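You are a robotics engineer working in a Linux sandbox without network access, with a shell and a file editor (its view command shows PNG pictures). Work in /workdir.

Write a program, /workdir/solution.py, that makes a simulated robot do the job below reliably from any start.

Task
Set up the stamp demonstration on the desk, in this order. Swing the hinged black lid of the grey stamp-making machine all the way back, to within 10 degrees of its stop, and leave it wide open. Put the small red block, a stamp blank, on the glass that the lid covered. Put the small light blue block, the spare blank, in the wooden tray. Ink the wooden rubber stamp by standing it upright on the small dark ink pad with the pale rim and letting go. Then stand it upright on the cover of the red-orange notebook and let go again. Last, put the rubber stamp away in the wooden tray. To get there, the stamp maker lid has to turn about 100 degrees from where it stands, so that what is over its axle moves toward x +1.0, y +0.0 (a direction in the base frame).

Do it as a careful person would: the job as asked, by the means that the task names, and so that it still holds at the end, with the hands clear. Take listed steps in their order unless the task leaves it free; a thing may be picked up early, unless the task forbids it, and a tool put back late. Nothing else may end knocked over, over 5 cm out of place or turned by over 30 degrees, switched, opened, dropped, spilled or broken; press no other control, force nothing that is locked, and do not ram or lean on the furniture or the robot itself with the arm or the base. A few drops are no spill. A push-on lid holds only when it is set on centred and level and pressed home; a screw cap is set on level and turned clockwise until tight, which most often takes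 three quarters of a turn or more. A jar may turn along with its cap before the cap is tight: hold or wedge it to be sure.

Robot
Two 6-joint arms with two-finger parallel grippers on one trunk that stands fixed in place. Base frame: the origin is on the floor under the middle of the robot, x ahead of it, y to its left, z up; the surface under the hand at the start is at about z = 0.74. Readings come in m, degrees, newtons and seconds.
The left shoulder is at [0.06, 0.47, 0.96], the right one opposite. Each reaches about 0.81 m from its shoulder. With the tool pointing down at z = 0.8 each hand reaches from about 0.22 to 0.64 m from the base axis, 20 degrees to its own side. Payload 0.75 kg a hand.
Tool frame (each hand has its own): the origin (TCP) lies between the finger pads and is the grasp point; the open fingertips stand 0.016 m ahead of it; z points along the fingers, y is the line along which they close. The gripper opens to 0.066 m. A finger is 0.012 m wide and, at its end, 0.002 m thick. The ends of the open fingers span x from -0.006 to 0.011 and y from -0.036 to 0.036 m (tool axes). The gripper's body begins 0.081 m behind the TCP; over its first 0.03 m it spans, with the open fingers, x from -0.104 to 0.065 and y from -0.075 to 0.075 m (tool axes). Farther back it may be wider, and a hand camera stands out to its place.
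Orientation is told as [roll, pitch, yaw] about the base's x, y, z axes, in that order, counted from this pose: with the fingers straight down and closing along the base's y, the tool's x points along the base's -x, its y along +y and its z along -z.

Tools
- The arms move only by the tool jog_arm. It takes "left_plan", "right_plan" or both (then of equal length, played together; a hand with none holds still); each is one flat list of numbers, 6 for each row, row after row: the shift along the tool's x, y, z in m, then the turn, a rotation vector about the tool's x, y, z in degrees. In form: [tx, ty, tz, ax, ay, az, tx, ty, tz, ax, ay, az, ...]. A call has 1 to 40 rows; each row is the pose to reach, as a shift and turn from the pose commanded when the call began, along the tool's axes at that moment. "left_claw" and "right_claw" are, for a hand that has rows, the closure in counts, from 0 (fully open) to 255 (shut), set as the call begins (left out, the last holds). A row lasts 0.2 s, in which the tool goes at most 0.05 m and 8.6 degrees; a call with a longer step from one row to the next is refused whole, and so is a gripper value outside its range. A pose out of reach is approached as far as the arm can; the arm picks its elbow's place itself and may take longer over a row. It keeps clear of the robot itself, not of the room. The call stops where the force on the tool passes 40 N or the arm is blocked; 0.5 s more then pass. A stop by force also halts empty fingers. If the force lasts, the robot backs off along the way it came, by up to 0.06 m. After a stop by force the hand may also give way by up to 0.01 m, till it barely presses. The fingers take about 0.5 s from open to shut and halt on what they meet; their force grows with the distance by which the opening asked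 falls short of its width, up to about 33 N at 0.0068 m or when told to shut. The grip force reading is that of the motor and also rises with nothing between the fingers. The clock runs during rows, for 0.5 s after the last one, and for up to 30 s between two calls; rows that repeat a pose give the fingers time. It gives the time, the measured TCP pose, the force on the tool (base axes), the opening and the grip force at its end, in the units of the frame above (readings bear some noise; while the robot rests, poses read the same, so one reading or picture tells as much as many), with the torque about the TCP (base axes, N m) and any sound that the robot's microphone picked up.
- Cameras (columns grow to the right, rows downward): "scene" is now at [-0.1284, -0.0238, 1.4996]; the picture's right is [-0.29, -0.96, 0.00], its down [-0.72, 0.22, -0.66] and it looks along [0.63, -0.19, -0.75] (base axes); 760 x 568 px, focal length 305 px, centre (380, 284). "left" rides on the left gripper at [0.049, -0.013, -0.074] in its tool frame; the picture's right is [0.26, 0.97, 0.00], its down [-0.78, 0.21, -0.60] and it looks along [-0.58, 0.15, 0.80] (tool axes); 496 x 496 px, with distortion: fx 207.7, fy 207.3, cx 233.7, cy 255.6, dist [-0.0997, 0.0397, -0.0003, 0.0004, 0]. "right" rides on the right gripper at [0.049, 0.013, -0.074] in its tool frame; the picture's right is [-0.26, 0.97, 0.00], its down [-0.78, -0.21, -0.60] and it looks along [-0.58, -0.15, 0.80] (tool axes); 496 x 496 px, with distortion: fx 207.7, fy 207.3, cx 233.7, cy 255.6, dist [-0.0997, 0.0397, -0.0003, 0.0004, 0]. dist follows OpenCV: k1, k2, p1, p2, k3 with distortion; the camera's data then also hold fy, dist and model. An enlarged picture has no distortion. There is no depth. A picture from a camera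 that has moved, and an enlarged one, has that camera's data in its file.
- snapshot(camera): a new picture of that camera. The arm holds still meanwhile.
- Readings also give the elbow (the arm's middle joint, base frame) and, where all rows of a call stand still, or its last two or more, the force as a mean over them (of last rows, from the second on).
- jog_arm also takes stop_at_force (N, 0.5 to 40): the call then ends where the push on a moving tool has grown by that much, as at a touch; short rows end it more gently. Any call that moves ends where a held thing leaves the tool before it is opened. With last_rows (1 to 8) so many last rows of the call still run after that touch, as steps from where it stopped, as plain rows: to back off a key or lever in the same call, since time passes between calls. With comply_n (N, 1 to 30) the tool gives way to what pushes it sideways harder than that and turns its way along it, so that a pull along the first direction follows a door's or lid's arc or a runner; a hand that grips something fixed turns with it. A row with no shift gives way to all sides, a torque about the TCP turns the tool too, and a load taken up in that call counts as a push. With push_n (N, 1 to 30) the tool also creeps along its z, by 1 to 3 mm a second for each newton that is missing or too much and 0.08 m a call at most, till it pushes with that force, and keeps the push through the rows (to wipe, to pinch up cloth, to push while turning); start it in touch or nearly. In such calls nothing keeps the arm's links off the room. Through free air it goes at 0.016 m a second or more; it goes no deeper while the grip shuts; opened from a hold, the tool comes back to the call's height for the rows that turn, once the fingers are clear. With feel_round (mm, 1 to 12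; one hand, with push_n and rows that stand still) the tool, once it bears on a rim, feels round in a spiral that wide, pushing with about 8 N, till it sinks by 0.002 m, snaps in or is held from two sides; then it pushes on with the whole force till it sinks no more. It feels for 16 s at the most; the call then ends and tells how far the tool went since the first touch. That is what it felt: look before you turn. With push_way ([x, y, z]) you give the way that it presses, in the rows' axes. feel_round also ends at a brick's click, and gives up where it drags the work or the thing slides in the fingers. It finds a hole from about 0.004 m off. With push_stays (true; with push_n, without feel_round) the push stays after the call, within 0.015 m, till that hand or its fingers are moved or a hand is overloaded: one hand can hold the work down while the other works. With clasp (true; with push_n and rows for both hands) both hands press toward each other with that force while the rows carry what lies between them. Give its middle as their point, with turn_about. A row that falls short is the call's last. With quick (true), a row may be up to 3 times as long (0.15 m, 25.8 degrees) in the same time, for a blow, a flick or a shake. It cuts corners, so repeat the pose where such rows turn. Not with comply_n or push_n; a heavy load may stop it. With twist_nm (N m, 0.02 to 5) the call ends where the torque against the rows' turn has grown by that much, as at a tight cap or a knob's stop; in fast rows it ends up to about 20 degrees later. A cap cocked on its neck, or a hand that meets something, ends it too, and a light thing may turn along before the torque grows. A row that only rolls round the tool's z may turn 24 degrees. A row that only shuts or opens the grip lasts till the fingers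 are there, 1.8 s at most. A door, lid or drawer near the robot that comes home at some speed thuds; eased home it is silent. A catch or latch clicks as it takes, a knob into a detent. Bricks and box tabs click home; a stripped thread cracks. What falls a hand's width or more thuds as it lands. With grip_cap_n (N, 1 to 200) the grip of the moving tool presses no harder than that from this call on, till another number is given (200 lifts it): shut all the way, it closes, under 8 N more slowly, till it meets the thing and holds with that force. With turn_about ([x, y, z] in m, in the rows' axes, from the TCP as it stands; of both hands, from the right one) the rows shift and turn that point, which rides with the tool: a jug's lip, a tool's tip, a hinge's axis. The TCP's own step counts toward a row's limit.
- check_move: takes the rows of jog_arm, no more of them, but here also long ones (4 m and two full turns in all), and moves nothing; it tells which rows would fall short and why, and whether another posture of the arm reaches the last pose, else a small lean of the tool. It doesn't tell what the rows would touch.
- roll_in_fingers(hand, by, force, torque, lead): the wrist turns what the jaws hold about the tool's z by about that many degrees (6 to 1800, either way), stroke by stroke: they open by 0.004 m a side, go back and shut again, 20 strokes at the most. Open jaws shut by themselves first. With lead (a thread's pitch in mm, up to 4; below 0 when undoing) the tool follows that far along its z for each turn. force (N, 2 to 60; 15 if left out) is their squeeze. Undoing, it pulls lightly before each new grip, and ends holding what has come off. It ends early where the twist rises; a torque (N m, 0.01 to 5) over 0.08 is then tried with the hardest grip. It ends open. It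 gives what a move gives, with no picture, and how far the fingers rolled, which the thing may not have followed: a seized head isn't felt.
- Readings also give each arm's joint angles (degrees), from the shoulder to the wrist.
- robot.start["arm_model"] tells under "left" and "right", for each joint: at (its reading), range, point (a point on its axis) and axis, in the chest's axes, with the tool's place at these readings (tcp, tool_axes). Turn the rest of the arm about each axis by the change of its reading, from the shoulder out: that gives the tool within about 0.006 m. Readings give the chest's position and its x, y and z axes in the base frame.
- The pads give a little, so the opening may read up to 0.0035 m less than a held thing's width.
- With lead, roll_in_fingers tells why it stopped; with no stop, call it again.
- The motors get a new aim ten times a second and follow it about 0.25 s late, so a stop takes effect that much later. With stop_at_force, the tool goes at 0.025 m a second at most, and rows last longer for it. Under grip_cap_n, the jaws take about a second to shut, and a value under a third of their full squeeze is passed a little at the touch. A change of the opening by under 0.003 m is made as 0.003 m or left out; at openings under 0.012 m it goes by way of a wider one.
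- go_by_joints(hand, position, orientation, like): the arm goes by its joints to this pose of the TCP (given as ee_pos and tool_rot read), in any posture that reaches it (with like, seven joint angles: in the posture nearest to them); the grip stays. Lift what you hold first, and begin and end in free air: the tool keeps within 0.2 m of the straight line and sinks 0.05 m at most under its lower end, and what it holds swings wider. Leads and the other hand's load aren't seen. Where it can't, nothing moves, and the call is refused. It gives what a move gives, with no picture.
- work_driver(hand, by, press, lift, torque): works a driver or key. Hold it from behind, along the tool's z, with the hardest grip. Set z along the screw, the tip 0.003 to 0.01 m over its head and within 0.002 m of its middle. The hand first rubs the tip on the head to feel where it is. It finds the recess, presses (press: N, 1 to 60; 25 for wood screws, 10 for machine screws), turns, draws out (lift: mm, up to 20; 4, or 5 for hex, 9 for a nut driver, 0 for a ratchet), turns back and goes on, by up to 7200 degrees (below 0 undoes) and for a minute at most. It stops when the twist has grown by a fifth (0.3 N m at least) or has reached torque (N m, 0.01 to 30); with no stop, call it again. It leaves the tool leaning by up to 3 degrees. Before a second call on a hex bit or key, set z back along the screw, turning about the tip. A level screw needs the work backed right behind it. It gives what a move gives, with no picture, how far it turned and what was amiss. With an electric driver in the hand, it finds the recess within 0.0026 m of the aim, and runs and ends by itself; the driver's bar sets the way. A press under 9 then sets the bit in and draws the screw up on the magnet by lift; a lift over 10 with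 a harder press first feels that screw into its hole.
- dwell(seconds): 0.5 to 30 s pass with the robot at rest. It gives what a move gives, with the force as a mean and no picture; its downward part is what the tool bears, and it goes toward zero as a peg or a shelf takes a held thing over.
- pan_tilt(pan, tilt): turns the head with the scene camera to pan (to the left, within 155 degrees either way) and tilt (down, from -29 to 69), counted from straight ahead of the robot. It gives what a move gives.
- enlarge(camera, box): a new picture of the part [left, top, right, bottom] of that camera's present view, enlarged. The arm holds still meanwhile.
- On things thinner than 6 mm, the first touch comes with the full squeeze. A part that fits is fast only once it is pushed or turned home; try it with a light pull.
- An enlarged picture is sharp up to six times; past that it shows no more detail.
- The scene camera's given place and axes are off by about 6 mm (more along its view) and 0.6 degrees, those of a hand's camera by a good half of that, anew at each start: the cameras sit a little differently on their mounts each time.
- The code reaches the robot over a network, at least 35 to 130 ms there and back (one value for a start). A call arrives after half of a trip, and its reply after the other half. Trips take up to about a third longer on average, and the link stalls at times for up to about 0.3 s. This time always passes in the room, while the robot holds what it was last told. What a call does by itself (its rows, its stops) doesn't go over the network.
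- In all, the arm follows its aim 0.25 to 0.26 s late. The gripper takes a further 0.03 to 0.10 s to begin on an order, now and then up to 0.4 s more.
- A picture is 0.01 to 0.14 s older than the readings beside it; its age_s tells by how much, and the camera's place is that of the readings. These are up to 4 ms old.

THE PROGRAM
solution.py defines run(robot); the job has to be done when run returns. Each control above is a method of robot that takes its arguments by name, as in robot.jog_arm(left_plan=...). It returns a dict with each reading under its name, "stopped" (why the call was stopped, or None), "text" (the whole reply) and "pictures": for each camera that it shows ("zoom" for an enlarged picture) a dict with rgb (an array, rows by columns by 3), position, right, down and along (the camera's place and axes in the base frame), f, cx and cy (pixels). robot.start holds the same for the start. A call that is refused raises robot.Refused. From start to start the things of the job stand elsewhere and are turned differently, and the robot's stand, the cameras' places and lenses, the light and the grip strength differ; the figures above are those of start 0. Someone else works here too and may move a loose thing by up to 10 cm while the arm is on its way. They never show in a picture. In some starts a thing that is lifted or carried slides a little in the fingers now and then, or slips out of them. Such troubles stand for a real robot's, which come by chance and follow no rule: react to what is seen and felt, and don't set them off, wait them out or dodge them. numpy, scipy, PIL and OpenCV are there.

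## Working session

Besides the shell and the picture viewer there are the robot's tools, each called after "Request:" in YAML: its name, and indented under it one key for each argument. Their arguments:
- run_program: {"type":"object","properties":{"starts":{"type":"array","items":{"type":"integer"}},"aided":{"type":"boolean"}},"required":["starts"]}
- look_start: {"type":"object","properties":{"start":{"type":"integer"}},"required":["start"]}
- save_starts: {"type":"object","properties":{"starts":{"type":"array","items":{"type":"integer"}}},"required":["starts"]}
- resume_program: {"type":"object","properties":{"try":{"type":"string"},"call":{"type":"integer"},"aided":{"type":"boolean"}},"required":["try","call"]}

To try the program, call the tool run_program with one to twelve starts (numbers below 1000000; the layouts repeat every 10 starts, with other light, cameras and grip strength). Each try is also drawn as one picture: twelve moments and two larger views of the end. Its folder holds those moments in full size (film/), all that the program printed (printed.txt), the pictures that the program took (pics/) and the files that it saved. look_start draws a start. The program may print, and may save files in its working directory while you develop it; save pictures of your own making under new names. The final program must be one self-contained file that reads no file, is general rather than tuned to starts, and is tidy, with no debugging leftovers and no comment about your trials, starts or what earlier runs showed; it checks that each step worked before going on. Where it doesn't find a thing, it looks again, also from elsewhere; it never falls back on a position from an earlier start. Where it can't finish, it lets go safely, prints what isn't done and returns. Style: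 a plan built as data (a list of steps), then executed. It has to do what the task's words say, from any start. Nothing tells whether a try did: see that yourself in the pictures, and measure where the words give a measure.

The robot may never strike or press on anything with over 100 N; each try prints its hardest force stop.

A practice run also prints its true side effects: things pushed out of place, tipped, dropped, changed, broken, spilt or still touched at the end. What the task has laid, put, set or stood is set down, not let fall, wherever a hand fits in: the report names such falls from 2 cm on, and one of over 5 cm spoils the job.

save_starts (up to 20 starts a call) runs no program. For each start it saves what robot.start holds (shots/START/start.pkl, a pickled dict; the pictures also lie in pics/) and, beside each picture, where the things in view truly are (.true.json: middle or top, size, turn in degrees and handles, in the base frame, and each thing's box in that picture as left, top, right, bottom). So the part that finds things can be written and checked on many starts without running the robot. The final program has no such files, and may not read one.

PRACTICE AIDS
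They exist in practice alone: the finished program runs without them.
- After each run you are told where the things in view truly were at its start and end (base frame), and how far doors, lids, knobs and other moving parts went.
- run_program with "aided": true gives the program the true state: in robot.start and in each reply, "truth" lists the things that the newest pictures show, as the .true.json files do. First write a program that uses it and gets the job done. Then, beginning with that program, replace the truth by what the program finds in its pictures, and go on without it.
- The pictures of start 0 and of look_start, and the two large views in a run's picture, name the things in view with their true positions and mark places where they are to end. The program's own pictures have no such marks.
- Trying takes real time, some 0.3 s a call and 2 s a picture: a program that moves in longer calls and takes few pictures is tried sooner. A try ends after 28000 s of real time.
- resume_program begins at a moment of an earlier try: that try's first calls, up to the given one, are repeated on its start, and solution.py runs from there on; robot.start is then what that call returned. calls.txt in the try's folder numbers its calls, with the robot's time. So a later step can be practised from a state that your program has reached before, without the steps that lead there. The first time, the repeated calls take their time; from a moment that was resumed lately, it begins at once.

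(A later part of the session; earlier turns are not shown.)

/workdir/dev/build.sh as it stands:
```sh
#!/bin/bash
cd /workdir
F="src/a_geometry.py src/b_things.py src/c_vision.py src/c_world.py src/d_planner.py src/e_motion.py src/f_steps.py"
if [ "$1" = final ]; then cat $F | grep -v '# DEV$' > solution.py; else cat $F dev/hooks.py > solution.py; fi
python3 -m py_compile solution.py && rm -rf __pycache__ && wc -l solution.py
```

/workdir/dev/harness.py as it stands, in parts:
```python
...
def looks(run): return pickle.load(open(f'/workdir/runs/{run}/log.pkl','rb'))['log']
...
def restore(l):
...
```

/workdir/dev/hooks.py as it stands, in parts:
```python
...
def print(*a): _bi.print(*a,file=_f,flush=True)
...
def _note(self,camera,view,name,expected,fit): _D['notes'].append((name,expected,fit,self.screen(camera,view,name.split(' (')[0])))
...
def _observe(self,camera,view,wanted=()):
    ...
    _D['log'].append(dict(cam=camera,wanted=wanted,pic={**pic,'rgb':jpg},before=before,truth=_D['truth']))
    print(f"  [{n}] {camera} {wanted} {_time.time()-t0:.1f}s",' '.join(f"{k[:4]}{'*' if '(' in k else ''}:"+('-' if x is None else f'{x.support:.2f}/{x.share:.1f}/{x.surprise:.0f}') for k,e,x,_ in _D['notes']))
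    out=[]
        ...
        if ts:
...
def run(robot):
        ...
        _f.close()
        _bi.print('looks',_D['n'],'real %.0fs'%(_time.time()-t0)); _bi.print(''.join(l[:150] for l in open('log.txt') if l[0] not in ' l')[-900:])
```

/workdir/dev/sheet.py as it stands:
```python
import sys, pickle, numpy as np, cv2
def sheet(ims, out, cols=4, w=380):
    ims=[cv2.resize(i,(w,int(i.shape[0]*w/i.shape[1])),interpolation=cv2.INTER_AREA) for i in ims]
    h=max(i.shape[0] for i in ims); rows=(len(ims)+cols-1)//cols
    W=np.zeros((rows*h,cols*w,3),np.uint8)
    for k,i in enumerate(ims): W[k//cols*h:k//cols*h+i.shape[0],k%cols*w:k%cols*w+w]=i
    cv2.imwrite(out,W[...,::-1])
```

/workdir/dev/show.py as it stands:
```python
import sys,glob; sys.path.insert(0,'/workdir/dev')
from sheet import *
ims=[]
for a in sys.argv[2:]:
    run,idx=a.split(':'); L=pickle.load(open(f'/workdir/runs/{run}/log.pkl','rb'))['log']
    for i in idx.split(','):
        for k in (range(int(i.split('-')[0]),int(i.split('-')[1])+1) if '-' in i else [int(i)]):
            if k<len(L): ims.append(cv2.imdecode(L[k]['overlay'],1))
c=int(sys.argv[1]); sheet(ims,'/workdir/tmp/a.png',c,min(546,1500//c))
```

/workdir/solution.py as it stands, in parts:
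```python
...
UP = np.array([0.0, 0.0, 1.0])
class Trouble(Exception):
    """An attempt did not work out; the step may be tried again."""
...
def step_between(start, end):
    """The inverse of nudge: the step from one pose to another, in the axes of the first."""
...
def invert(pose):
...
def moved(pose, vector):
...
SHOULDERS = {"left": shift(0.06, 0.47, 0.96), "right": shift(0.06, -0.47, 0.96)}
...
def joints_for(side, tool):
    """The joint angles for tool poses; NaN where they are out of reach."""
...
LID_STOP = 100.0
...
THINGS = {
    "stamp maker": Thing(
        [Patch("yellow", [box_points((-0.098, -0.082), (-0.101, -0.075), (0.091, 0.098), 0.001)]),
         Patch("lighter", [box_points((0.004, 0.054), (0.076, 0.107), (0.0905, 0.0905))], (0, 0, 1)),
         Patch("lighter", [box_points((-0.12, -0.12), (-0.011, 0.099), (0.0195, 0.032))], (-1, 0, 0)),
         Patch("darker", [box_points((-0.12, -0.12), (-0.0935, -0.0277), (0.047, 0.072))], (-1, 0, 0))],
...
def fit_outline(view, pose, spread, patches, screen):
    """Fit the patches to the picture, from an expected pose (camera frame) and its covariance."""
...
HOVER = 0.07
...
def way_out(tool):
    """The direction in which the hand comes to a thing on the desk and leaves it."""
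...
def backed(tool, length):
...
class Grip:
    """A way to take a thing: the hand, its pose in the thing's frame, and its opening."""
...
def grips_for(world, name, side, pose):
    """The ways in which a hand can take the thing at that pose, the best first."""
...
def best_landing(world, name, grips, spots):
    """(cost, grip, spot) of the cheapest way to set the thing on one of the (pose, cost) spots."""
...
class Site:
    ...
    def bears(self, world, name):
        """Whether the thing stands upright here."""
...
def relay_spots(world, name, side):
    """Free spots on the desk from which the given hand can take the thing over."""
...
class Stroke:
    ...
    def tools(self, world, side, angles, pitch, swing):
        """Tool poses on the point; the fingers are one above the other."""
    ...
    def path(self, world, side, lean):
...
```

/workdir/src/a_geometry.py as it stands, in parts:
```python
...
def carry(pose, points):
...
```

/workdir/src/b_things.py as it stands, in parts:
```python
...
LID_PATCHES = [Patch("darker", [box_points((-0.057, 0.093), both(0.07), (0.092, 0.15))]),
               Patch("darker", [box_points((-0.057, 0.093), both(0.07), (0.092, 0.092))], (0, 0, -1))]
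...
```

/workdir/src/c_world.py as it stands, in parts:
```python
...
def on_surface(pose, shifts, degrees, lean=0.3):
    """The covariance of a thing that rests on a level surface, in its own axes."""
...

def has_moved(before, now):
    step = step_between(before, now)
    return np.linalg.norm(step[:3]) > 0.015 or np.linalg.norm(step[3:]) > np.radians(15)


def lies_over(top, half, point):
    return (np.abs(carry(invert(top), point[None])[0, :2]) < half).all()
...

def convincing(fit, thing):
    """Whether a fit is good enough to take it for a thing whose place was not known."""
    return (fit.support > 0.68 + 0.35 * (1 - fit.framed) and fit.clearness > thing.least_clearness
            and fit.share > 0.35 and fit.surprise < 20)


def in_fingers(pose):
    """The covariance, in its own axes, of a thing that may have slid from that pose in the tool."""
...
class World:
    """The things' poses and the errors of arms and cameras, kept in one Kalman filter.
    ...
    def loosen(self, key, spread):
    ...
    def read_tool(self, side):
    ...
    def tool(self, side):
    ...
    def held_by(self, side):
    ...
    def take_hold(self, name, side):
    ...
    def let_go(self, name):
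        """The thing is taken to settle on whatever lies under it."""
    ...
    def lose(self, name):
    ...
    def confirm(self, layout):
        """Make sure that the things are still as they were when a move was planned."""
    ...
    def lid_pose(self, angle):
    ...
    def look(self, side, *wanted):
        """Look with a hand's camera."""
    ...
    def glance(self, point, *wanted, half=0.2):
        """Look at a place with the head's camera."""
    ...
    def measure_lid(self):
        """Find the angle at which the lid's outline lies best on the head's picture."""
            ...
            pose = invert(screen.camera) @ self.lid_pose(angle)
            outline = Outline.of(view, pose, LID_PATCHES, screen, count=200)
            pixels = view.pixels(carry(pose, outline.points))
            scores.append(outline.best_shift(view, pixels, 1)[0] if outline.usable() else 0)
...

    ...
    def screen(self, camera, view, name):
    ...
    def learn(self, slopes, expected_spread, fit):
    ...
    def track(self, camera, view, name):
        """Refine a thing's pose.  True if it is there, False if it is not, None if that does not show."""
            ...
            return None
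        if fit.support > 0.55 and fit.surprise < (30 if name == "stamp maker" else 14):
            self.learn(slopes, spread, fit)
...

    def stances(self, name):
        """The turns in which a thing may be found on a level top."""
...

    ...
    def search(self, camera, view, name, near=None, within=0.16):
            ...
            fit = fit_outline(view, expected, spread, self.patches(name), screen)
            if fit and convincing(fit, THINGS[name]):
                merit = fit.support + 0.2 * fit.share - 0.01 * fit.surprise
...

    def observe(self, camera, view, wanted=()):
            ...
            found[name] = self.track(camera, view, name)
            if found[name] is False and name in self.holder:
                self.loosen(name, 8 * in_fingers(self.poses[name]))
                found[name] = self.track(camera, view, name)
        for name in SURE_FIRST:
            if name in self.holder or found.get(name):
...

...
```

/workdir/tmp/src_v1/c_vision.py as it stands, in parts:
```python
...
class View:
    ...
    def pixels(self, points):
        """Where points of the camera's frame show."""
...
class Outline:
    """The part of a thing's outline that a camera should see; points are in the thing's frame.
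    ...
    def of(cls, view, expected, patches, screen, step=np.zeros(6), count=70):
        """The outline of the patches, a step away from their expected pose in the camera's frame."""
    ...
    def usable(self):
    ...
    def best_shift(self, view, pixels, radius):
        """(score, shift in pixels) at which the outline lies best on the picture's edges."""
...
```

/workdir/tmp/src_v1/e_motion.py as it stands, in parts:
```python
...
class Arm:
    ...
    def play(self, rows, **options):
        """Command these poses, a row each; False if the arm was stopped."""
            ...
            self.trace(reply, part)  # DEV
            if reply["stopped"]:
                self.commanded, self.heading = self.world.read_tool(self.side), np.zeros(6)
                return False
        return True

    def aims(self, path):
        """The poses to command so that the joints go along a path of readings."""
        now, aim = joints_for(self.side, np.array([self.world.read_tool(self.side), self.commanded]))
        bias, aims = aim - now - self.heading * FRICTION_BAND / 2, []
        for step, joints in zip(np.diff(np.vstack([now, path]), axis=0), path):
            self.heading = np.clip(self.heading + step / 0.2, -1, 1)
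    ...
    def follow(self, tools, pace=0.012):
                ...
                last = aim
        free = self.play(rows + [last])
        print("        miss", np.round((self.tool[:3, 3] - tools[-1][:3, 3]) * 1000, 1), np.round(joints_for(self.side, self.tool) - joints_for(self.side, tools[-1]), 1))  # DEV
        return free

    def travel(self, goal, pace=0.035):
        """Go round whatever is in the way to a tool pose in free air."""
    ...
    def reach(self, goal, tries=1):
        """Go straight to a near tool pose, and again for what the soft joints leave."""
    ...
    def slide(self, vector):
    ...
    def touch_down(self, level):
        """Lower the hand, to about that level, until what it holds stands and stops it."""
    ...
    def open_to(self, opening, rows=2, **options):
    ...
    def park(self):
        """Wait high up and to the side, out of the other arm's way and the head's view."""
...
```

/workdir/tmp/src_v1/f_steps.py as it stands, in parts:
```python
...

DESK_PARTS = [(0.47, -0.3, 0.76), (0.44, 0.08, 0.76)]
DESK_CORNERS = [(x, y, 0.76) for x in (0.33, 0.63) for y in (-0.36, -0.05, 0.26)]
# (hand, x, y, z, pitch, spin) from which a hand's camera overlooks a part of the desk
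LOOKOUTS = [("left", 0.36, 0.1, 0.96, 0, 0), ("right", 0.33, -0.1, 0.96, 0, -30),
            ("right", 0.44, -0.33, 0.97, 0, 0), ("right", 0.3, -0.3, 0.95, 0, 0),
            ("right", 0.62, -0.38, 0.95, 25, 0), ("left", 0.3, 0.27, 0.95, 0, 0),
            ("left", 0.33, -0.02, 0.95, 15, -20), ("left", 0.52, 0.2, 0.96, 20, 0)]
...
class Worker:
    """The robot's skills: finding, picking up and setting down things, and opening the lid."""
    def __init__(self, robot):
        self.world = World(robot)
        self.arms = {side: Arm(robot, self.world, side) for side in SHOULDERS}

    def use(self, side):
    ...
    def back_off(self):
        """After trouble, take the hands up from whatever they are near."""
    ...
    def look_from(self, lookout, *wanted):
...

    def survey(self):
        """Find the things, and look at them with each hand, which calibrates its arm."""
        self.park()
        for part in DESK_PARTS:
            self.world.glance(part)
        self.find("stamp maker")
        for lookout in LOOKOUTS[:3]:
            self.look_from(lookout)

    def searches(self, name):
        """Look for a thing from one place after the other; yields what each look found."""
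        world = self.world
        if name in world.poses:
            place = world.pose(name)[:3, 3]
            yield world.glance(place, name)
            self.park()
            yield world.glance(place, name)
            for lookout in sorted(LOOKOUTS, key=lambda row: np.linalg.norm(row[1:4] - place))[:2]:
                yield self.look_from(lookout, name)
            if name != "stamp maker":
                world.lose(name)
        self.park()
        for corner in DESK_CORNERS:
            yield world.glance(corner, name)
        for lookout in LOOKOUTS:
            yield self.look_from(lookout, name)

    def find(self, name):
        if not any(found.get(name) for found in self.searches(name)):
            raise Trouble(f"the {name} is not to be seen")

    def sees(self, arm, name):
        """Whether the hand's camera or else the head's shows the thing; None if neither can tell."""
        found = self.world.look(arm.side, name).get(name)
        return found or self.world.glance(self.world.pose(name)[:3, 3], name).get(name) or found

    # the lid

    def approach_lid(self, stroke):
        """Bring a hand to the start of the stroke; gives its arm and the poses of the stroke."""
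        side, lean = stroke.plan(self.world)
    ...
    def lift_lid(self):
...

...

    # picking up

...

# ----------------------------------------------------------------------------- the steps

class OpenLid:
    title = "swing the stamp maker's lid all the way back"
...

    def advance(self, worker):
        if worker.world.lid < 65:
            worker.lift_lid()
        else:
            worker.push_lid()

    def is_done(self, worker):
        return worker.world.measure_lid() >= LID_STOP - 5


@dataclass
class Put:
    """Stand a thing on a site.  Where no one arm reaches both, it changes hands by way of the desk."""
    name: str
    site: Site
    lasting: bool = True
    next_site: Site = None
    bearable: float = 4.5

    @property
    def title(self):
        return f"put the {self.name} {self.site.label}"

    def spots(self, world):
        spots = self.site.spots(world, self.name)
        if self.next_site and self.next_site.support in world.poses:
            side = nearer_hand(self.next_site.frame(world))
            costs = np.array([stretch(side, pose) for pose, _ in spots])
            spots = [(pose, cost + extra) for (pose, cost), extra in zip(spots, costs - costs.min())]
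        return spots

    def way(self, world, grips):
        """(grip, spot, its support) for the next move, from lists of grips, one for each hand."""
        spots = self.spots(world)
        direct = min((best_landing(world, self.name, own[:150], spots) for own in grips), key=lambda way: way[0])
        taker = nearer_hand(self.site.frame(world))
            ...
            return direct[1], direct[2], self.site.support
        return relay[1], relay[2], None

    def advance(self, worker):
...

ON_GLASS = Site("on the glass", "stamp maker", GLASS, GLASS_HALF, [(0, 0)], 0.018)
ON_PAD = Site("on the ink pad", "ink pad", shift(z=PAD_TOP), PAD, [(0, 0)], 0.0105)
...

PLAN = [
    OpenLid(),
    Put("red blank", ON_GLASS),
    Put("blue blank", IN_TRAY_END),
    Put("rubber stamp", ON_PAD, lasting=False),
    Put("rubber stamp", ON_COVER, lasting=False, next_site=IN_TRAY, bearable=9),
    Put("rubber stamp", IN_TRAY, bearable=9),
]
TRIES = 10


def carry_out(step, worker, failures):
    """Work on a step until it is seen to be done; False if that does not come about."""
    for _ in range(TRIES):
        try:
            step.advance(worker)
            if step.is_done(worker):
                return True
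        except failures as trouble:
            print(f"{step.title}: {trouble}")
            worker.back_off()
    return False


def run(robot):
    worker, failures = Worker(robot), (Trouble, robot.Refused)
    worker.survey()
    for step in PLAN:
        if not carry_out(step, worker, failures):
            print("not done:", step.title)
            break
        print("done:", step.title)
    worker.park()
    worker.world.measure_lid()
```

```bash
cd /workdir && cat > dev/edit.py <<'E'
def edit(p,*pairs):
    s=open(p).read()
    for a,b in pairs:
        assert s.count(a)==1,(p,a,s.count(a))
        s=s.replace(a,b)
    open(p,'w').write(s)
def between(p,a,b,new):
    s=open(p).read(); i=s.index(a); j=s.index(b,i) if b else len(s)
    open(p,'w').write(s[:i]+new+s[j:])
E
python3 - <<'E'
import sys; sys.path.insert(0,'dev')
from edit import *
edit('src/c_world.py',
('''def convincing(fit, thing):
    """Whether a fit is good enough to take it for a thing whose place was not known."""
    return (fit.support > 0.68 + 0.35 * (1 - fit.framed) and fit.clearness > thing.least_clearness
            and fit.share > 0.35 and fit.surprise < 20)
''','''def convincing(fit):
    """Whether a fit is good enough to take it for a thing whose place was not known."""
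    return fit and fit.support > 0.68 + 0.35 * (1 - fit.framed) and fit.share > 0.35 and fit.surprise < 20
'''),
("if fit and convincing(fit, THINGS[name]):","if convincing(fit) and fit.clearness > THINGS[name].least_clearness:"),
('''            if found[name] is False and name in self.holder:
                self.loosen(name, 8 * in_fingers(self.poses[name]))
                found[name] = self.track(camera, view, name)
''',''))
between('src/c_world.py','        if fit.support > 0.55 and fit.surprise <','    def stances(','''        movable = name != "stamp maker"
        trust = fit.support if fit.surprise < (14 if movable else 30) else 0
        if movable and trust < 0.8:
            pose = self.poses[name]
            slack = 8 * in_fingers(pose) if name in self.holder else on_surface(pose, 0.02, 8)
            refit = fit_outline(view, expected, spread + slack, patches, screen)
            if convincing(refit) and refit.support > trust + 0.12:
                self.note(camera, view, name + " (refit)", expected, refit)  # DEV
                self.loosen(name, slack)
                fit, spread, trust = refit, spread + slack, refit.support
        if trust > 0.55:
            self.learn(slopes, spread, fit)
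            return True
        return False if trust < 0.4 and fit.share > 0.4 else None

''')
edit('src/e_motion.py',
('''            if reply["stopped"]:
                self.commanded, self.heading = self.world.read_tool(self.side), np.zeros(6)
                return False
        return True
''','''            if reply["stopped"]:
                self.commanded, self.heading = self.world.read_tool(self.side), np.zeros(6)
            held = self.world.held_by(self.side)
            if held and self.gap < 0.008:
                self.world.lose(held)
                raise Trouble(f"the {held} slipped out of the fingers")
            if reply["stopped"]:
                return False
        return True
'''),
('''        free = self.play(rows + [last])
        print("        miss", np.round((self.tool[:3, 3] - tools[-1][:3, 3]) * 1000, 1), np.round(joints_for(self.side, self.tool) - joints_for(self.side, tools[-1]), 1))  # DEV
        return free
''','''        return self.play(rows + [last])
'''))
edit('src/f_steps.py',
("DESK_PARTS = [(0.47, -0.3, 0.76), (0.44, 0.08, 0.76)]\n","DESK_PARTS = [(0.5, -0.27, 0.76), (0.48, 0.06, 0.76), (0.33, -0.18, 0.76), (0.33, 0.1, 0.76)]\n"),
('''def has_moved(before, now):
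    step = step_between(before, now)
    return np.linalg.norm(step[:3]) > 0.02 or np.linalg.norm(step[3:]) > np.radians(15)


''',''))
between('src/f_steps.py','    def survey(self):','    # the lid','''    def survey(self):
        """Find the things, and look at them with each hand, which calibrates its arm."""
        self.park()
        for part in DESK_PARTS:
            self.world.glance(part)
        self.find("stamp maker")
        for lookout in LOOKOUTS[:3]:
            self.look_from(lookout)
        for name in THINGS:
            if name not in self.world.poses:
                self.find(name)

    def searches(self, name):
        """Look for a thing from one place after the other; yields what each look found."""
        world = self.world
        place = world.pose(name)[:3, 3] if name in world.poses else world.lost.get(name)
        if place is not None:
            yield world.glance(place, name)
            self.park()
            yield world.glance(place, name)
            for lookout in sorted(LOOKOUTS, key=lambda row: np.linalg.norm(row[1:4] - place))[:2]:
                yield self.look_from(lookout, name)
            if name in world.poses and name != "stamp maker":
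                world.lose(name)
        self.park()
        for corner in DESK_CORNERS:
            yield world.glance(corner, name)
        for lookout in LOOKOUTS:
            yield self.look_from(lookout, name)

    def find(self, name):
        if not any(found.get(name) for found in self.searches(name)):
            raise Trouble(f"the {name} is not to be seen")

    def sees(self, arm, *names):
        """For each thing, whether the hand's camera or else the head's shows it; None if neither can tell."""
        world = self.world
        by_hand, by_head = world.look(arm.side, *names), {}
        if not all(by_hand[name] for name in names):
            by_head = world.glance(world.pose(names[0])[:3, 3], *names)
        return [max(by_hand[name], by_head.get(name), key=[None, False, True].index) for name in names]

''')
between('src/f_steps.py','    # picking up','# ----------------------------------------------------------------------------- the steps','''    # carrying

    def pick(self, name, grip):
        world, arm, layout = self.world, self.use(grip.side), self.world.layout()
        arm.open_to(grip.opening)
        arm.travel(backed(world.pose(name) @ grip.grasp, HOVER))
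        for height in (0.045, 0.022, 0, 0):
            if not self.sees(arm, name)[0]:
                raise Trouble(f"the {name} is no longer where it was")
            world.confirm(layout)
            if not arm.reach(backed(world.pose(name) @ grip.grasp, height), tries=0):
                raise Trouble(f"the hand met something on its way to the {name}")
        arm.open_to(0)
        if abs(arm.gap - THINGS[name].width) > 0.007:
            arm.open_to(grip.opening)
            raise Trouble(f"the fingers did not get a good hold of the {name}")
        world.take_hold(name, arm.side)
        world.look(arm.side, name)  # DEV
        arm.slide(way_out(arm.tool) * 0.04)
        self.sees(arm, name)

    def hold(self, name):
        """The grip in which the thing is held now."""
        side = self.world.holder[name]
        return Grip(side, invert(self.world.poses[name]), 0, 0, joints_for(side, self.world.tool(side)))

    def place(self, name, spot, *support):
        """Stand the held thing on a spot, which lies on the support or else on the desk."""
        world, arm, layout = self.world, self.arms[self.world.holder[name]], self.world.layout()

        def base():
            return world.pose(*support) if support else np.eye(4)

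        def goal():
            return base() @ on_base @ invert(world.poses[name])

        on_base = invert(base()) @ spot
        planned = goal()
        arm.travel(backed(planned, 0.05), 0.025)
        for height in (0.032, 0.016, 0.004):
            if False in self.sees(arm, name, *support)[1:]:
                raise Trouble(f"the {support[0]} is no longer where it was")
            world.confirm(layout)
            if has_moved(planned, goal()):
                raise Trouble(f"the {name} has slid in the fingers")
            arm.reach(moved(goal(), height * UP), tries=0)
        arm.touch_down(goal()[2, 3])
        self.sees(arm, name)
        if has_moved(goal(), arm.tool) or arm.tool[2, 3] - goal()[2, 3] > 0.007:
            raise Trouble(f"the {name} has not come down on its place")
        world.let_go(name)
        arm.open_to(THINGS[name].release, rows=4)
        arm.slide(way_out(arm.tool) * (HOVER + 0.01))
        if not self.sees(arm, name)[0]:
            self.find(name)


''')
between('src/f_steps.py','class OpenLid:','@dataclass\nclass Put:','''class Survey:
    title = "find the things"
    lasting = False

    def advance(self, worker):
        worker.survey()

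    def is_done(self, worker):
        return len(worker.world.poses) == len(THINGS)


class OpenLid:
    title = "swing the stamp maker's lid all the way back"
    lasting = True

    def advance(self, worker):
        worker.park()
        if worker.world.measure_lid() < 65:
            worker.lift_lid()
        else:
            worker.push_lid()

    def is_done(self, worker):
        return worker.world.measure_lid() >= LID_STOP - 5


''')
edit('src/f_steps.py',
('''        """(grip, spot, its support) for the next move, from lists of grips, one for each hand."""''','''        """The next move's grip and spot, and the support unless it is the desk; takes each hand's grips."""'''),
("        return relay[1], relay[2], None\n","        return relay[1], relay[2]\n"))
between('src/f_steps.py','''    def advance(self, worker):
        world = worker.world
        if self.name not in world.holder:''','ON_GLASS = ','''    def advance(self, worker):
        world = worker.world
        worker.find(self.site.support)
        if self.name not in world.holder:
            worker.find(self.name)
            grips = [grips_for(world, self.name, side, world.pose(self.name)) for side in SHOULDERS]
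            worker.pick(self.name, self.way(world, grips)[0])
        worker.place(self.name, *self.way(world, [[worker.hold(self.name)]])[1:])

    def is_done(self, worker):
        world, names = worker.world, {self.name, self.site.support}
        if names <= set(world.layout()):
            world.glance(world.pose(self.name)[:3, 3], *names)
            return self.site.bears(world, self.name)
        return False


class ClearHands:
    title = "empty the hands and take them away"
    lasting = False

    def advance(self, worker):
        world = worker.world
        for name, side in list(world.holder.items()):
            _, _, spot = best_landing(world, name, [worker.hold(name)], relay_spots(world, name, side))
            if spot is None:
                raise Trouble(f"no room on the desk for the {name}")
            worker.place(name, spot)
        worker.park()

    def is_done(self, worker):
        return not worker.world.holder


''')
between('src/f_steps.py','PLAN = [',None,'''PLAN = [
    Survey(),
    OpenLid(),
    Put("red blank", ON_GLASS),
    Put("blue blank", IN_TRAY_END),
    Put("rubber stamp", ON_PAD, lasting=False),
    Put("rubber stamp", ON_COVER, lasting=False, next_site=IN_TRAY, bearable=9),
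    Put("rubber stamp", IN_TRAY, bearable=9),
]
TRIES = 10


def carry_out(step, worker, check_first=False):
    """Work on a step until it is seen to be done; False if that does not come about."""
    for attempt in range(TRIES):
        try:
            if attempt or not check_first:
                worker.back_off()
                step.advance(worker)
            if step.is_done(worker):
                print("done:", step.title)  # DEV
                return True
        except (Trouble, worker.refused) as trouble:
            print(f"{step.title}: {trouble}")
    return False


def run(robot):
    worker = Worker(robot)
    undone = list(itertools.dropwhile(lambda step: carry_out(step, worker), PLAN))
    if not undone:
        carry_out(ClearHands(), worker)
        undone = [step for step in PLAN if step.lasting and not carry_out(step, worker, check_first=True)]
    if not carry_out(ClearHands(), worker):
        undone.append(ClearHands())
    for step in undone:
        print("not done:", step.title)
''')
edit('src/f_steps.py',("        self.world = World(robot)\n","        self.world, self.refused = World(robot), robot.Refused\n"))
edit('dev/hooks.py',("""f"{k[:4]}{'*' if '(' in k else ''}:"+('-' if x is None else f'{x.support:.2f}/{x.share:.1f}/{x.surprise:.0f}')""","""f"{k[:4]}{'*' if '(s' in k else '~' if '(' in k else ''}:"+('-' if x is None else f'{x.support:.2f}/{x.share:.1f}/{x.surprise:.0f}'+(f'/c{x.clearness:.2f}' if 'ink' in k else ''))"""),
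("_bi.print(''.join(l[:150] for l in open('log.txt') if l[0] not in ' l')[-900:])","_bi.print(''.join(l[:130] for l in open('log.txt') if l[0] not in ' l' and not l.startswith('done'))[-700:])"))
E
cat dev/fake.py; dev/build.sh; python3 -m pyflakes solution.py 2>&1 | head
```

```text
import pickle, json, sys, time; sys.path.insert(0,'/workdir/dev')
exec(''.join(open('/workdir/src/'+f).read() for f in ('a_geometry.py','b_things.py','c_vision.py','c_world.py','d_planner.py','e_motion.py','f_steps.py')).replace('print("   way"','(lambda *a:0)(0'))
def truths(s):
    T=json.load(open(f'/workdir/shots/{s%10}/pics/000_scene.true.json'))['things']; out={}
    N={'finished work tray':'tray','rubber stamp':'rubber stamp','ink pad':'ink pad','pocket notebook':'notebook'}
    for t in T:
        n=N.get(t['name'])
        if 'blank' in t['name']: n='blue blank' if 'red blank' in out else 'red blank'
        if t['name']=='stamp maker lid': out['stamp maker']=shift(t['pivot'][0]-0.093,t['pivot'][1],DESK)
        if n: out[n]=shift(*t['centre'][:2],DESK)@turn('z',t['yaw'])
    return out
if __name__=='__main__':
 for s in map(int,sys.argv[1:]):
  st=pickle.load(open(f'/workdir/shots/{s}/start.pkl','rb'))
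  w=World(type('R',(),{'start':st})); w.poses=truths(s); print('==',s,{k[:4]:np.round(v[:2,3],2).tolist() for k,v in w.poses.items()})
  if len(w.poses)<7: print('missing'); continue
  for k,l in ((LIFT_BY_BAR,0),(PUSH_HOME,70),(PUSH_HOME,85)):
    t0=time.time(); w.lid=l; side,lean=k.plan(w); T=np.array(k.path(w,side,lean)); print('  lid',side,lean,np.round(joints_for(side,T[[0,-1]])).tolist(),'%.1fs'%(time.time()-t0))
  w.lid=100
  for step in PLAN[1:]:
    name=step.name
    for hop in range(3):
        t0=time.time()
        grips=[grips_for(w,name,s,w.pose(name)) for s in SHOULDERS]
        try: grip,spot,sup=step.way(w,grips)
        except Trouble as e: print('  TROUBLE',e); break
        T=w.pose(name)@grip.grasp; T2=spot@grip.grasp
        c=best_landing(w,name,[grip],[(spot,0)])[0]
        print('  ',name[:6],grip.side,sup or 'RELAY','grip',round(grip.cost,1),'land',round(c-grip.cost,1),grip.opening,'tilt',round(np.degrees(np.arccos(-T[2,2]))),'lean',round(np.degrees(np.arcsin(T[2,1]))),np.round(spot[:2,3],2),'%.1fs'%(time.time()-t0))
        w.poses[name]=spot
        if sup: break
1777 solution.py
python3.13: No module named pyflakes
```

```bash
cd /workdir && python3 - <<'E'
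import sys; sys.path.insert(0,'dev')
from edit import *
edit('src/f_steps.py',('''        worker.park()
        if worker.world.measure_lid() < 65:''','''        if worker.world.lid < 65:'''))
edit('dev/fake.py',("PLAN[1:]","PLAN[2:]"),("try: grip,spot,sup=step.way(w,grips)","try: grip,spot,*sup=step.way(w,grips)"))
E
cat > tmp/d3.py <<'E'
import sys; sys.path.insert(0,'/workdir/dev')
from harness import *
for run in ('006_start0','007_start1','007_start2','007_start3'):
    L=looks(run)
    for i,l in list(enumerate(L))[:14]:
        if l['cam']!='scene' or i<2: continue
        w,view,pic=restore(l); screen=w.screen('scene',view,'lid'); sc=[]
        for angle in np.arange(0,106.):
            pose = invert(screen.camera) @ w.lid_pose(angle)
            o = Outline.of(view, pose, LID_PATCHES, screen, count=200); px=view.pixels(carry(pose,o.points))
            sc.append(o.best_shift(view,px,1)[0] if o.usable() else 0)
        print(run,i,[t['now'] for t in l['truth'] if t['name']=='stamp maker lid'],np.argmax(sc),np.round(max(sc),2),np.round(sc[::10],2))
E
python3 tmp/d3.py; python3 dev/fake.py 0 1 3 | cut -c1-150; dev/build.sh
```

```text
006_start0 2 [-0.0] 8 0.49 [0.38 0.35 0.26 0.24 0.13 0.17 0.21 0.07 0.07 0.06 0.04]
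006_start0 12 [93.3] 93 0.71 [0.15 0.13 0.13 0.14 0.19 0.22 0.18 0.27 0.31 0.42 0.39]
007_start1 2 [-0.0] 0 0.38 [0.38 0.24 0.15 0.11 0.37 0.16 0.08 0.09 0.1  0.11 0.1 ]
007_start1 8 [79.1] 79 0.77 [0.15 0.12 0.14 0.14 0.24 0.25 0.37 0.31 0.61 0.34 0.33]
007_start1 11 [100.0] 100 0.69 [0.11 0.12 0.13 0.13 0.21 0.23 0.22 0.25 0.34 0.32 0.69]
007_start1 12 [100.0] 100 0.47 [0.1  0.11 0.12 0.12 0.16 0.33 0.21 0.29 0.4  0.37 0.47]
007_start1 13 [100.0] 8 0.21 [0.04 0.03 0.03 0.03 0.   0.   0.   0.   0.   0.   0.  ]
007_start2 2 [-0.0] 9 0.36 [0.35 0.33 0.11 0.07 0.06 0.05 0.08 0.13 0.15 0.14 0.13]
007_start2 8 [78.6] 79 0.72 [0.16 0.14 0.14 0.13 0.18 0.22 0.36 0.35 0.49 0.39 0.35]
007_start2 11 [100.0] 100 0.67 [0.11 0.13 0.12 0.1  0.12 0.18 0.22 0.27 0.28 0.36 0.67]
007_start2 12 [100.0] 74 0.4 [0.1  0.12 0.11 0.09 0.13 0.17 0.19 0.35 0.29 0.34 0.39]
007_start2 13 [100.0] 100 0.34 [0.04 0.05 0.05 0.04 0.08 0.09 0.07 0.12 0.14 0.29 0.34]
007_start3 2 [-0.0] 7 0.46 [0.46 0.32 0.24 0.21 0.32 0.18 0.19 0.1  0.12 0.13 0.11]
007_start3 8 [83.3] 83 0.74 [0.15 0.13 0.14 0.14 0.36 0.23 0.23 0.31 0.47 0.44 0.36]
007_start3 11 [100.0] 99 0.7 [0.12 0.12 0.14 0.14 0.36 0.22 0.22 0.26 0.33 0.34 0.68]
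007_start3 12 [100.0] 100 0.41 [0.12 0.12 0.14 0.14 0.35 0.29 0.19 0.28 0.37 0.38 0.41]
007_start3 13 [100.0] 40 0.54 [0.04 0.01 0.03 0.04 0.54 0.13 0.11 0.15 0.23 0.   0.  ]
== 0 {'stam': [0.57, -0.13], 'red ': [0.46, -0.31], 'blue': [0.64, -0.31], 'tray': [0.53, 0.14], 'rubb': [0.38, -0.4], 'ink ': [0.31, -0.01], 'note': 
  lid right [24, 0, 16, 10] [[55.0, 34.0, 105.0, -99.0, 49.0, 44.0], [39.0, 28.0, 76.0, -84.0, 28.0, 4.0]] 0.4s
  lid right [0, 0, 16, 10] [[44.0, 41.0, 84.0, -121.0, 54.0, 45.0], [36.0, 38.0, 75.0, -102.0, 26.0, 23.0]] 0.3s
  lid right [8, 0, 16, 10] [[42.0, 40.0, 77.0, -108.0, 44.0, 31.0], [36.0, 38.0, 75.0, -102.0, 26.0, 23.0]] 0.2s
   red bl right ['stamp maker'] grip 2.0 land 0.6 0.066 tilt 21 lean 8 [ 0.58 -0.13] 0.2s
   blue b right RELAY grip 0.4 land 0.2 0.066 tilt 30 lean 0 [0.29 0.13] 0.3s
   blue b left ['tray'] grip 0.1 land 0.2 0.066 tilt 0 lean 0 [0.5  0.12] 0.3s
   rubber right ['ink pad'] grip 0.1 land 0.1 0.066 tilt 0 lean 0 [ 0.31 -0.01] 0.2s
   rubber right ['notebook'] grip 0.1 land 0.2 0.066 tilt 0 lean 0 [ 0.28 -0.19] 0.4s
   rubber left ['tray'] grip 1.1 land 0.1 0.066 tilt 40 lean 0 [0.57 0.16] 0.3s
== 1 {'stam': [0.52, -0.08], 'red ': [0.39, -0.25], 'blue': [0.56, -0.24], 'tray': [0.54, 0.14], 'rubb': [0.3, -0.28], 'ink ': [0.24, 0.23], 'note': [
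  lid right [24, 0, 16, 10] [[64.0, 36.0, 100.0, -90.0, 55.0, 40.0], [47.0, 28.0, 77.0, -83.0, 36.0, 6.0]] 0.6s
  lid right [0, 0, 16, 10] [[53.0, 42.0, 83.0, -113.0, 60.0, 41.0], [44.0, 37.0, 77.0, -98.0, 33.0, 23.0]] 0.3s
  lid right [8, 0, 16, 10] [[50.0, 40.0, 77.0, -102.0, 51.0, 29.0], [44.0, 37.0, 77.0, -98.0, 33.0, 23.0]] 0.2s
   red bl right ['stamp maker'] grip 1.5 land 0.3 0.066 tilt 41 lean 8 [ 0.53 -0.08] 0.2s
   blue b right RELAY grip 0.2 land 0.1 0.066 tilt 20 lean 0 [0.29 0.05] 0.3s
   blue b left ['tray'] grip 0.1 land 0.3 0.066 tilt 0 lean 0 [0.5  0.14] 0.3s
   rubber right RELAY grip 0.2 land 0.1 0.066 tilt 10 lean 0 [0.31 0.05] 0.3s
   rubber left ['ink pad'] grip 0.1 land 0.1 0.066 tilt 0 lean 0 [0.24 0.23] 0.2s
   rubber left ['notebook'] grip 0.3 land 0.2 0.066 tilt 20 lean 0 [ 0.3  -0.09] 0.3s
   rubber left ['tray'] grip 0.4 land 0.2 0.066 tilt 20 lean 0 [0.58 0.13] 0.3s
== 3 {'stam': [0.52, -0.08], 'red ': [0.46, -0.32], 'blue': [0.62, -0.32], 'tray': [0.56, 0.21], 'rubb': [0.39, -0.35], 'ink ': [0.22, 0.07], 'note': 
  lid right [24, 0, 16, 10] [[64.0, 36.0, 100.0, -90.0, 55.0, 40.0], [47.0, 28.0, 77.0, -83.0, 36.0, 6.0]] 0.6s
  lid right [0, 0, 16, 10] [[53.0, 42.0, 83.0, -113.0, 60.0, 41.0], [44.0, 37.0, 77.0, -98.0, 33.0, 23.0]] 0.3s
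  lid right [8, 0, 16, 10] [[50.0, 40.0, 77.0, -102.0, 51.0, 29.0], [44.0, 37.0, 77.0, -98.0, 33.0, 23.0]] 0.2s
   red bl right ['stamp maker'] grip 2.8 land 0.1 0.054 tilt 40 lean 0 [ 0.53 -0.08] 0.3s
   blue b right RELAY grip 0.1 land 0.1 0.066 tilt 10 lean 0 [0.31 0.  ] 0.3s
   blue b left ['tray'] grip 0.1 land 0.2 0.066 tilt 0 lean 0 [0.56 0.25] 0.3s
   rubber right ['ink pad'] grip 0.2 land 0.3 0.066 tilt 10 lean 0 [0.22 0.07] 0.2s
   rubber right ['notebook'] grip 0.3 land 0.1 0.066 tilt 10 lean 0 [ 0.23 -0.13] 0.4s
   rubber left ['tray'] grip 1.5 land 0.4 0.066 tilt 40 lean 0 [0.56 0.17] 0.3s
1776 solution.py
```

```bash
cd /workdir && sed -i 's/Outline.of(view, pose, LID_PATCHES, screen/Outline.of(view, pose, LID_PATCHES + (SHUT_LID_PATCHES if angle<45 else []), screen/' tmp/d3.py && python3 tmp/d3.py | grep -v ' 1[23] \[100'
```

```text
006_start0 2 [-0.0] 0 0.53 [0.53 0.25 0.15 0.13 0.07 0.17 0.21 0.07 0.07 0.06 0.04]
006_start0 12 [93.3] 93 0.71 [0.1  0.08 0.09 0.1  0.14 0.22 0.18 0.27 0.31 0.42 0.39]
007_start1 2 [-0.0] 0 0.53 [0.53 0.2  0.09 0.07 0.32 0.16 0.08 0.09 0.1  0.11 0.1 ]
007_start1 8 [79.1] 79 0.77 [0.1  0.11 0.09 0.11 0.21 0.25 0.37 0.31 0.61 0.34 0.33]
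007_start1 11 [100.0] 100 0.69 [0.07 0.1  0.08 0.11 0.19 0.23 0.22 0.25 0.34 0.32 0.69]
007_start2 2 [-0.0] 0 0.52 [0.52 0.32 0.08 0.05 0.06 0.05 0.08 0.13 0.15 0.14 0.13]
007_start2 8 [78.6] 79 0.72 [0.11 0.09 0.09 0.12 0.18 0.22 0.36 0.35 0.49 0.39 0.35]
007_start2 11 [100.0] 100 0.67 [0.08 0.08 0.08 0.09 0.12 0.18 0.22 0.27 0.28 0.36 0.67]
007_start3 2 [-0.0] 0 0.56 [0.56 0.24 0.14 0.11 0.28 0.18 0.19 0.1  0.12 0.13 0.11]
007_start3 8 [83.3] 83 0.74 [0.1  0.08 0.09 0.1  0.34 0.23 0.23 0.31 0.47 0.44 0.36]
007_start3 11 [100.0] 99 0.7 [0.08 0.07 0.09 0.1  0.34 0.22 0.22 0.26 0.33 0.34 0.68]
```

```bash
cd /workdir && python3 - <<'E'
import sys; sys.path.insert(0,'dev')
from edit import *
edit('src/c_world.py',('''            outline = Outline.of(view, pose, LID_PATCHES, screen, count=200)
''','''            patches = LID_PATCHES + (LID_FRONT if angle < 45 else [])
            outline = Outline.of(view, pose, patches, screen, count=200)
'''),("SHUT_LID_PATCHES","LID_FRONT"))
edit('src/b_things.py',("SHUT_LID_PATCHES","LID_FRONT"))
E
dev/build.sh; du -sh runs/* | tail -4; df -h /workdir | tail -1
```

```text
1777 solution.py
68M	runs/006_start1
78M	runs/007_start1
69M	runs/007_start2
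155M	runs/007_start3
/dev/vda        252G  2.2G   80G   3% /
```

Request:
run_program:
  starts: [103,104,105,106]
  aided: true

```text
start 103: the program ran to its end; ended at 320 s after 221 calls; force stops 0; side effects: none; picture: runs/009_start103/film.png
truly, at the start (base frame, m): stamp maker lid middle [0.521, -0.08, 0.872], turned to -0.0 degrees (shut 0.0, open 100.0); self-inking stamp blank middle [0.46, -0.319, 0.759], turned 108.0 degrees; self-inking stamp blank middle [0.617, -0.315, 0.759], turned 8.0 degrees; finished work tray middle [0.56, 0.21, 0.752], turned 93.0 degrees; rubber stamp middle [0.387, -0.354, 0.777], turned -127.0 degrees; ink pad middle [0.219, 0.068, 0.747], turned 103.0 degrees; pocket notebook middle [0.227, -0.146, 0.744], turned -19.0 degrees; flash key of the stamp maker middle [0.43, -0.168, 0.835], slid to -0.0 (shut 0.0, open 0.004); order clipboard middle [0.34, 0.44, 0.744], turned -90.0 degrees
truly, at the end (base frame, m): stamp maker lid middle [0.61, -0.08, 0.983], turned to 99.0 degrees (shut 0.0, open 100.0); self-inking stamp blank middle [0.531, -0.08, 0.851], turned -179.0 degrees; stamp maker glass top [0.53, -0.08, 0.832], turned -90.0 degrees; self-inking stamp blank middle [0.562, 0.25, 0.764], turned -177.0 degrees; finished work tray middle [0.561, 0.21, 0.752], turned 93.0 degrees; rubber stamp middle [0.562, 0.17, 0.782], turned 83.0 degrees; ink pad middle [0.219, 0.067, 0.747], turned 103.0 degrees; pocket notebook middle [0.227, -0.146, 0.744], turned -19.0 degrees; order clipboard middle [0.34, 0.44, 0.744], turned -90.0 degrees; flash key of the stamp maker middle [0.43, -0.168, 0.835], slid to -0.0 (shut 0.0, open 0.004); stamp offer sign middle [0.76, 0.402, 1.05],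 turned -78.0 degrees
truly, parts that move: stamp maker lid turns from 0 (shut) to 100 (open) degrees: -0 at the start, -0 to 99 on the way, 99 at the end; flash key of the stamp maker slides from 0 (shut) to 4 (open) mm: -0 at the start, -0 to -0 on the way, -0 at the end; stamp maker power switch turns from -25 (shut) to 25 (open) degrees: -25 at the start, -25 to -25 on the way, -25 at the end
looks 102 real 520s

start 104: the program ran to its end; ended at 309 s after 225 calls; force stops 0; side effects: none; picture: runs/009_start104/film.png
truly, at the start (base frame, m): stamp maker lid middle [0.571, -0.13, 0.872], turned to -0.0 degrees (shut 0.0, open 100.0); self-inking stamp blank middle [0.518, -0.432, 0.759], turned 162.0 degrees; self-inking stamp blank middle [0.651, -0.359, 0.759], turned 82.0 degrees; finished work tray middle [0.567, 0.144, 0.752], turned 7.0 degrees; rubber stamp middle [0.423, -0.454, 0.777], turned -162.0 degrees; ink pad middle [0.343, -0.048, 0.747], turned -136.0 degrees; pocket notebook middle [0.287, -0.187, 0.744], turned 115.0 degrees; flash key of the stamp maker middle [0.48, -0.218, 0.835], slid to -0.0 (shut 0.0, open 0.004); order clipboard middle [0.39, 0.39, 0.744], turned -90.0 degrees
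truly, at the end (base frame, m): stamp maker lid middle [0.661, -0.13, 0.983], turned to 100.0 degrees (shut 0.0, open 100.0); self-inking stamp blank middle [0.582, -0.128, 0.851], turned 1.0 degrees; stamp maker glass top [0.58, -0.13, 0.832], turned -90.0 degrees; self-inking stamp blank middle [0.533, 0.135, 0.764], turned 97.0 degrees; finished work tray middle [0.569, 0.143, 0.752], turned 7.0 degrees; rubber stamp middle [0.611, 0.148, 0.782], turned -164.0 degrees; ink pad middle [0.345, -0.045, 0.747], turned -136.0 degrees; pocket notebook middle [0.287, -0.186, 0.744], turned 115.0 degrees; order clipboard middle [0.39, 0.39, 0.744], turned -90.0 degrees; flash key of the stamp maker middle [0.48, -0.218, 0.835], slid to -0.0 (shut 0.0, open 0.004); invitation sample album middle [0.402, 0.765, 0.762], turned -98.0 degrees
truly, parts that move: stamp maker lid turns from 0 (shut) to 100 (open) degrees: -0 at the start, -0 to 100 on the way, 100 at the end; flash key of the stamp maker slides from 0 (shut) to 4 (open) mm: -0 at the start, -0 to -0 on the way, -0 at the end; stamp maker power switch turns from -25 (shut) to 25 (open) degrees: -25 at the start, -25 to -25 on the way, -25 at the end
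looks 103 real 516s

start 105: the program ran to its end; ended at 327 s after 229 calls; force stops 0; side effects: none; picture: runs/009_start105/film.png
truly, at the start (base frame, m): stamp maker lid middle [0.571, -0.08, 0.872], turned to -0.0 degrees (shut 0.0, open 100.0); self-inking stamp blank middle [0.631, -0.289, 0.759], turned 171.0 degrees; self-inking stamp blank middle [0.673, -0.372, 0.759], turned -134.0 degrees; finished work tray middle [0.515, 0.129, 0.752], turned -163.0 degrees; rubber stamp middle [0.426, -0.341, 0.777], turned -152.0 degrees; ink pad middle [0.229, 0.086, 0.747], turned 102.0 degrees; pocket notebook middle [0.337, -0.094, 0.744], turned 132.0 degrees; flash key of the stamp maker middle [0.48, -0.168, 0.835], slid to -0.0 (shut 0.0, open 0.004); order clipboard middle [0.39, 0.44, 0.744], turned -90.0 degrees
truly, at the end (base frame, m): stamp maker lid middle [0.659, -0.08, 0.983], turned to 98.3 degrees (shut 0.0, open 100.0); self-inking stamp blank middle [0.579, -0.076, 0.851], turned -170.0 degrees; stamp maker glass top [0.58, -0.08, 0.832], turned -90.0 degrees; self-inking stamp blank middle [0.478, 0.117, 0.764], turned -72.0 degrees; finished work tray middle [0.516, 0.128, 0.752], turned -163.0 degrees; rubber stamp middle [0.556, 0.137, 0.782], turned -154.0 degrees; ink pad middle [0.229, 0.085, 0.747], turned 102.0 degrees; pocket notebook middle [0.337, -0.094, 0.744], turned 132.0 degrees; order clipboard middle [0.39, 0.44, 0.744], turned -90.0 degrees; flash key of the stamp maker middle [0.48, -0.168, 0.835], slid to -0.0 (shut 0.0, open 0.004)
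truly, parts that move: stamp maker lid turns from 0 (shut) to 100 (open) degrees: -0 at the start, -0 to 98.3 on the way, 98.3 at the end; flash key of the stamp maker slides from 0 (shut) to 4 (open) mm: -0 at the start, -0 to -0 on the way, -0 at the end; stamp maker power switch turns from -25 (shut) to 25 (open) degrees: -25 at the start, -25 to -25 on the way, -25 at the end
looks 108 real 531s
put the red blank on the glass: the red blank has been moved

start 106: the program ran to its end; ended at 1088 s after 596 calls; force stops 0; side effects: none; picture: runs/009_start106/film.png
truly, at the start (base frame, m): stamp maker lid middle [0.571, -0.13, 0.872], turned to -0.0 degrees (shut 0.0, open 100.0); self-inking stamp blank middle [0.45, -0.461, 0.759], turned 47.0 degrees; self-inking stamp blank middle [0.638, -0.461, 0.759], turned -45.0 degrees; finished work tray middle [0.532, 0.189, 0.752], turned 4.0 degrees; rubber stamp middle [0.426, -0.327, 0.777], turned -118.0 degrees; ink pad middle [0.383, -0.051, 0.747], turned 153.0 degrees; pocket notebook middle [0.274, -0.268, 0.744], turned -68.0 degrees; flash key of the stamp maker middle [0.48, -0.218, 0.835], slid to -0.0 (shut 0.0, open 0.004); order clipboard middle [0.39, 0.39, 0.744], turned -90.0 degrees
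truly, at the end (base frame, m): stamp maker lid middle [0.661, -0.13, 0.983], turned to 100.0 degrees (shut 0.0, open 100.0); self-inking stamp blank middle [0.584, -0.128, 0.851], turned 179.0 degrees; stamp maker glass top [0.58, -0.13, 0.832], turned -90.0 degrees; self-inking stamp blank middle [0.495, 0.187, 0.764], turned -86.0 degrees; finished work tray middle [0.533, 0.189, 0.752], turned 4.0 degrees; rubber stamp middle [0.575, 0.188, 0.782], turned -6.0 degrees; ink pad middle [0.383, -0.051, 0.747], turned 153.0 degrees; pocket notebook middle [0.274, -0.268, 0.744], turned -68.0 degrees; order clipboard middle [0.39, 0.39, 0.744], turned -90.0 degrees; flash key of the stamp maker middle [0.48, -0.218, 0.835], slid to -0.0 (shut 0.0, open 0.004); invitation sample album middle [0.402, 0.765, 0.762], turned -98.0 degrees
truly, parts that move: stamp maker lid turns from 0 (shut) to 100 (open) degrees: -0 at the start, -0 to 100 on the way, 100 at the end; flash key of the stamp maker slides from 0 (shut) to 4 (open) mm: -0 at the start, -0 to -0 on the way, -0 at the end; stamp maker power switch turns from -25 (shut) to 25 (open) degrees: -25 at the start, -25 to -25 on the way, -25 at the end
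looks 316 real 1375s
find the things: the ink pad is not to be seen
find the things: the ink pad is not to be seen
find the things: the ink pad is not to be seen
find the things: the ink pad is not to be seen
find the things: the ink pad is not to be seen
find the things: the ink pad is not to be seen
find the things: the ink pad is not to be seen
find the things: the ink pad is not to be seen
find the things: the ink pad is not to be seen
```

```bash
cd /workdir; for s in 103 104 105 106; do echo $s; grep -o '^  \[[0-9]*\] [a-z]*\|ink [*~]*:[0-9][^ ]*' runs/009_start$s/log.txt | paste -s -d' ' | sed 's/  *\[/\n[/g' | grep ink | head -14 | paste -s -d'|' | sed 's/ink //g'; done; python3 dev/show.py 2 009_start106:2,3,5,6
```

```text
103
[3] scene *:0.99/0.5/4/c1.00|[5] left :0.68/1.0/2/c0.46|[6] right :0.63/1.0/1/c0.54|[36] right :0.67/0.9/0/c0.52 ~:0.80/0.9/9/c0.59|[37] right :0.85/0.7/0/c0.61|[38] right :0.77/0.6/1/c0.55|[39] right :0.66/0.4/1/c0.53|[40] right :0.67/0.8/3/c0.51|[41] scene :0.99/0.5/18/c1.00 ~:0.97/0.5/2/c1.00|[43] scene :0.98/0.5/2/c1.00|[44] left :0.66/0.6/14/c0.63|[45] left :0.79/0.4/1/c0.76|[46] left :1.00/0.2/0/c1.00|[48] left :0.67/0.3/0/c0.62
104
[0] scene *:0.99/0.5/1/c0.99|[1] scene :1.00/1.0/2/c0.99|[2] scene :1.00/1.0/1/c0.99|[3] scene :1.00/1.0/0/c0.98|[4] scene :1.00/0.5/0/c0.99|[6] right :1.00/0.9/1/c0.80|[7] right :0.89/0.4/5/c0.70|[14] scene :1.00/0.5/0/c0.99|[22] right :0.68/0.7/1/c0.46|[23] right :0.55/0.8/1/c0.42|[24] right :0.47/0.7/1/c0.37|[25] right :0.70/0.3/1/c0.46|[26] right :0.86/1.0/1/c0.51|[28] scene :0.99/0.7/3/c0.97
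105
[1] scene *:0.93/0.4/1/c0.98|[2] scene :0.70/0.4/0/c0.71|[3] scene :0.79/0.7/2/c0.78|[5] left :0.72/0.8/7/c0.54|[6] right :0.65/1.0/0/c0.54|[39] right :0.90/0.4/5/c0.75|[40] right :0.93/0.2/1/c0.76|[43] right :0.92/0.5/3/c0.75|[44] scene :0.78/0.8/18/c0.79 ~:0.75/0.8/3/c0.75|[46] scene :0.95/0.6/3/c0.93|[47] left :0.45/0.5/4/c0.38|[48] left :0.43/0.4/6/c0.41|[49] left :0.81/0.2/5/c0.63|[51] left :0.80/0.2/1/c0.73
106
[207] scene *:0.92/0.9/4/c0.88|[214] scene :0.91/1.0/0/c0.84|[222] right :0.93/0.3/1/c0.49|[223] right :0.89/0.3/0/c0.43|[224] right :0.67/0.3/0/c0.34|[225] right :0.63/0.3/0/c0.29|[226] right :0.65/0.6/0/c0.45 ~:0.78/0.6/1/c0.49|[227] scene :0.63/0.4/2/c0.56|[228] scene :0.87/0.7/0/c0.84|[236] right :0.99/0.4/0/c0.99|[237] right :1.00/0.3/0/c1.00|[238] right :0.95/0.2/0/c0.99|[240] right :1.00/0.5/0/c0.98|[241] scene :1.00/0.4/0/c1.00
```

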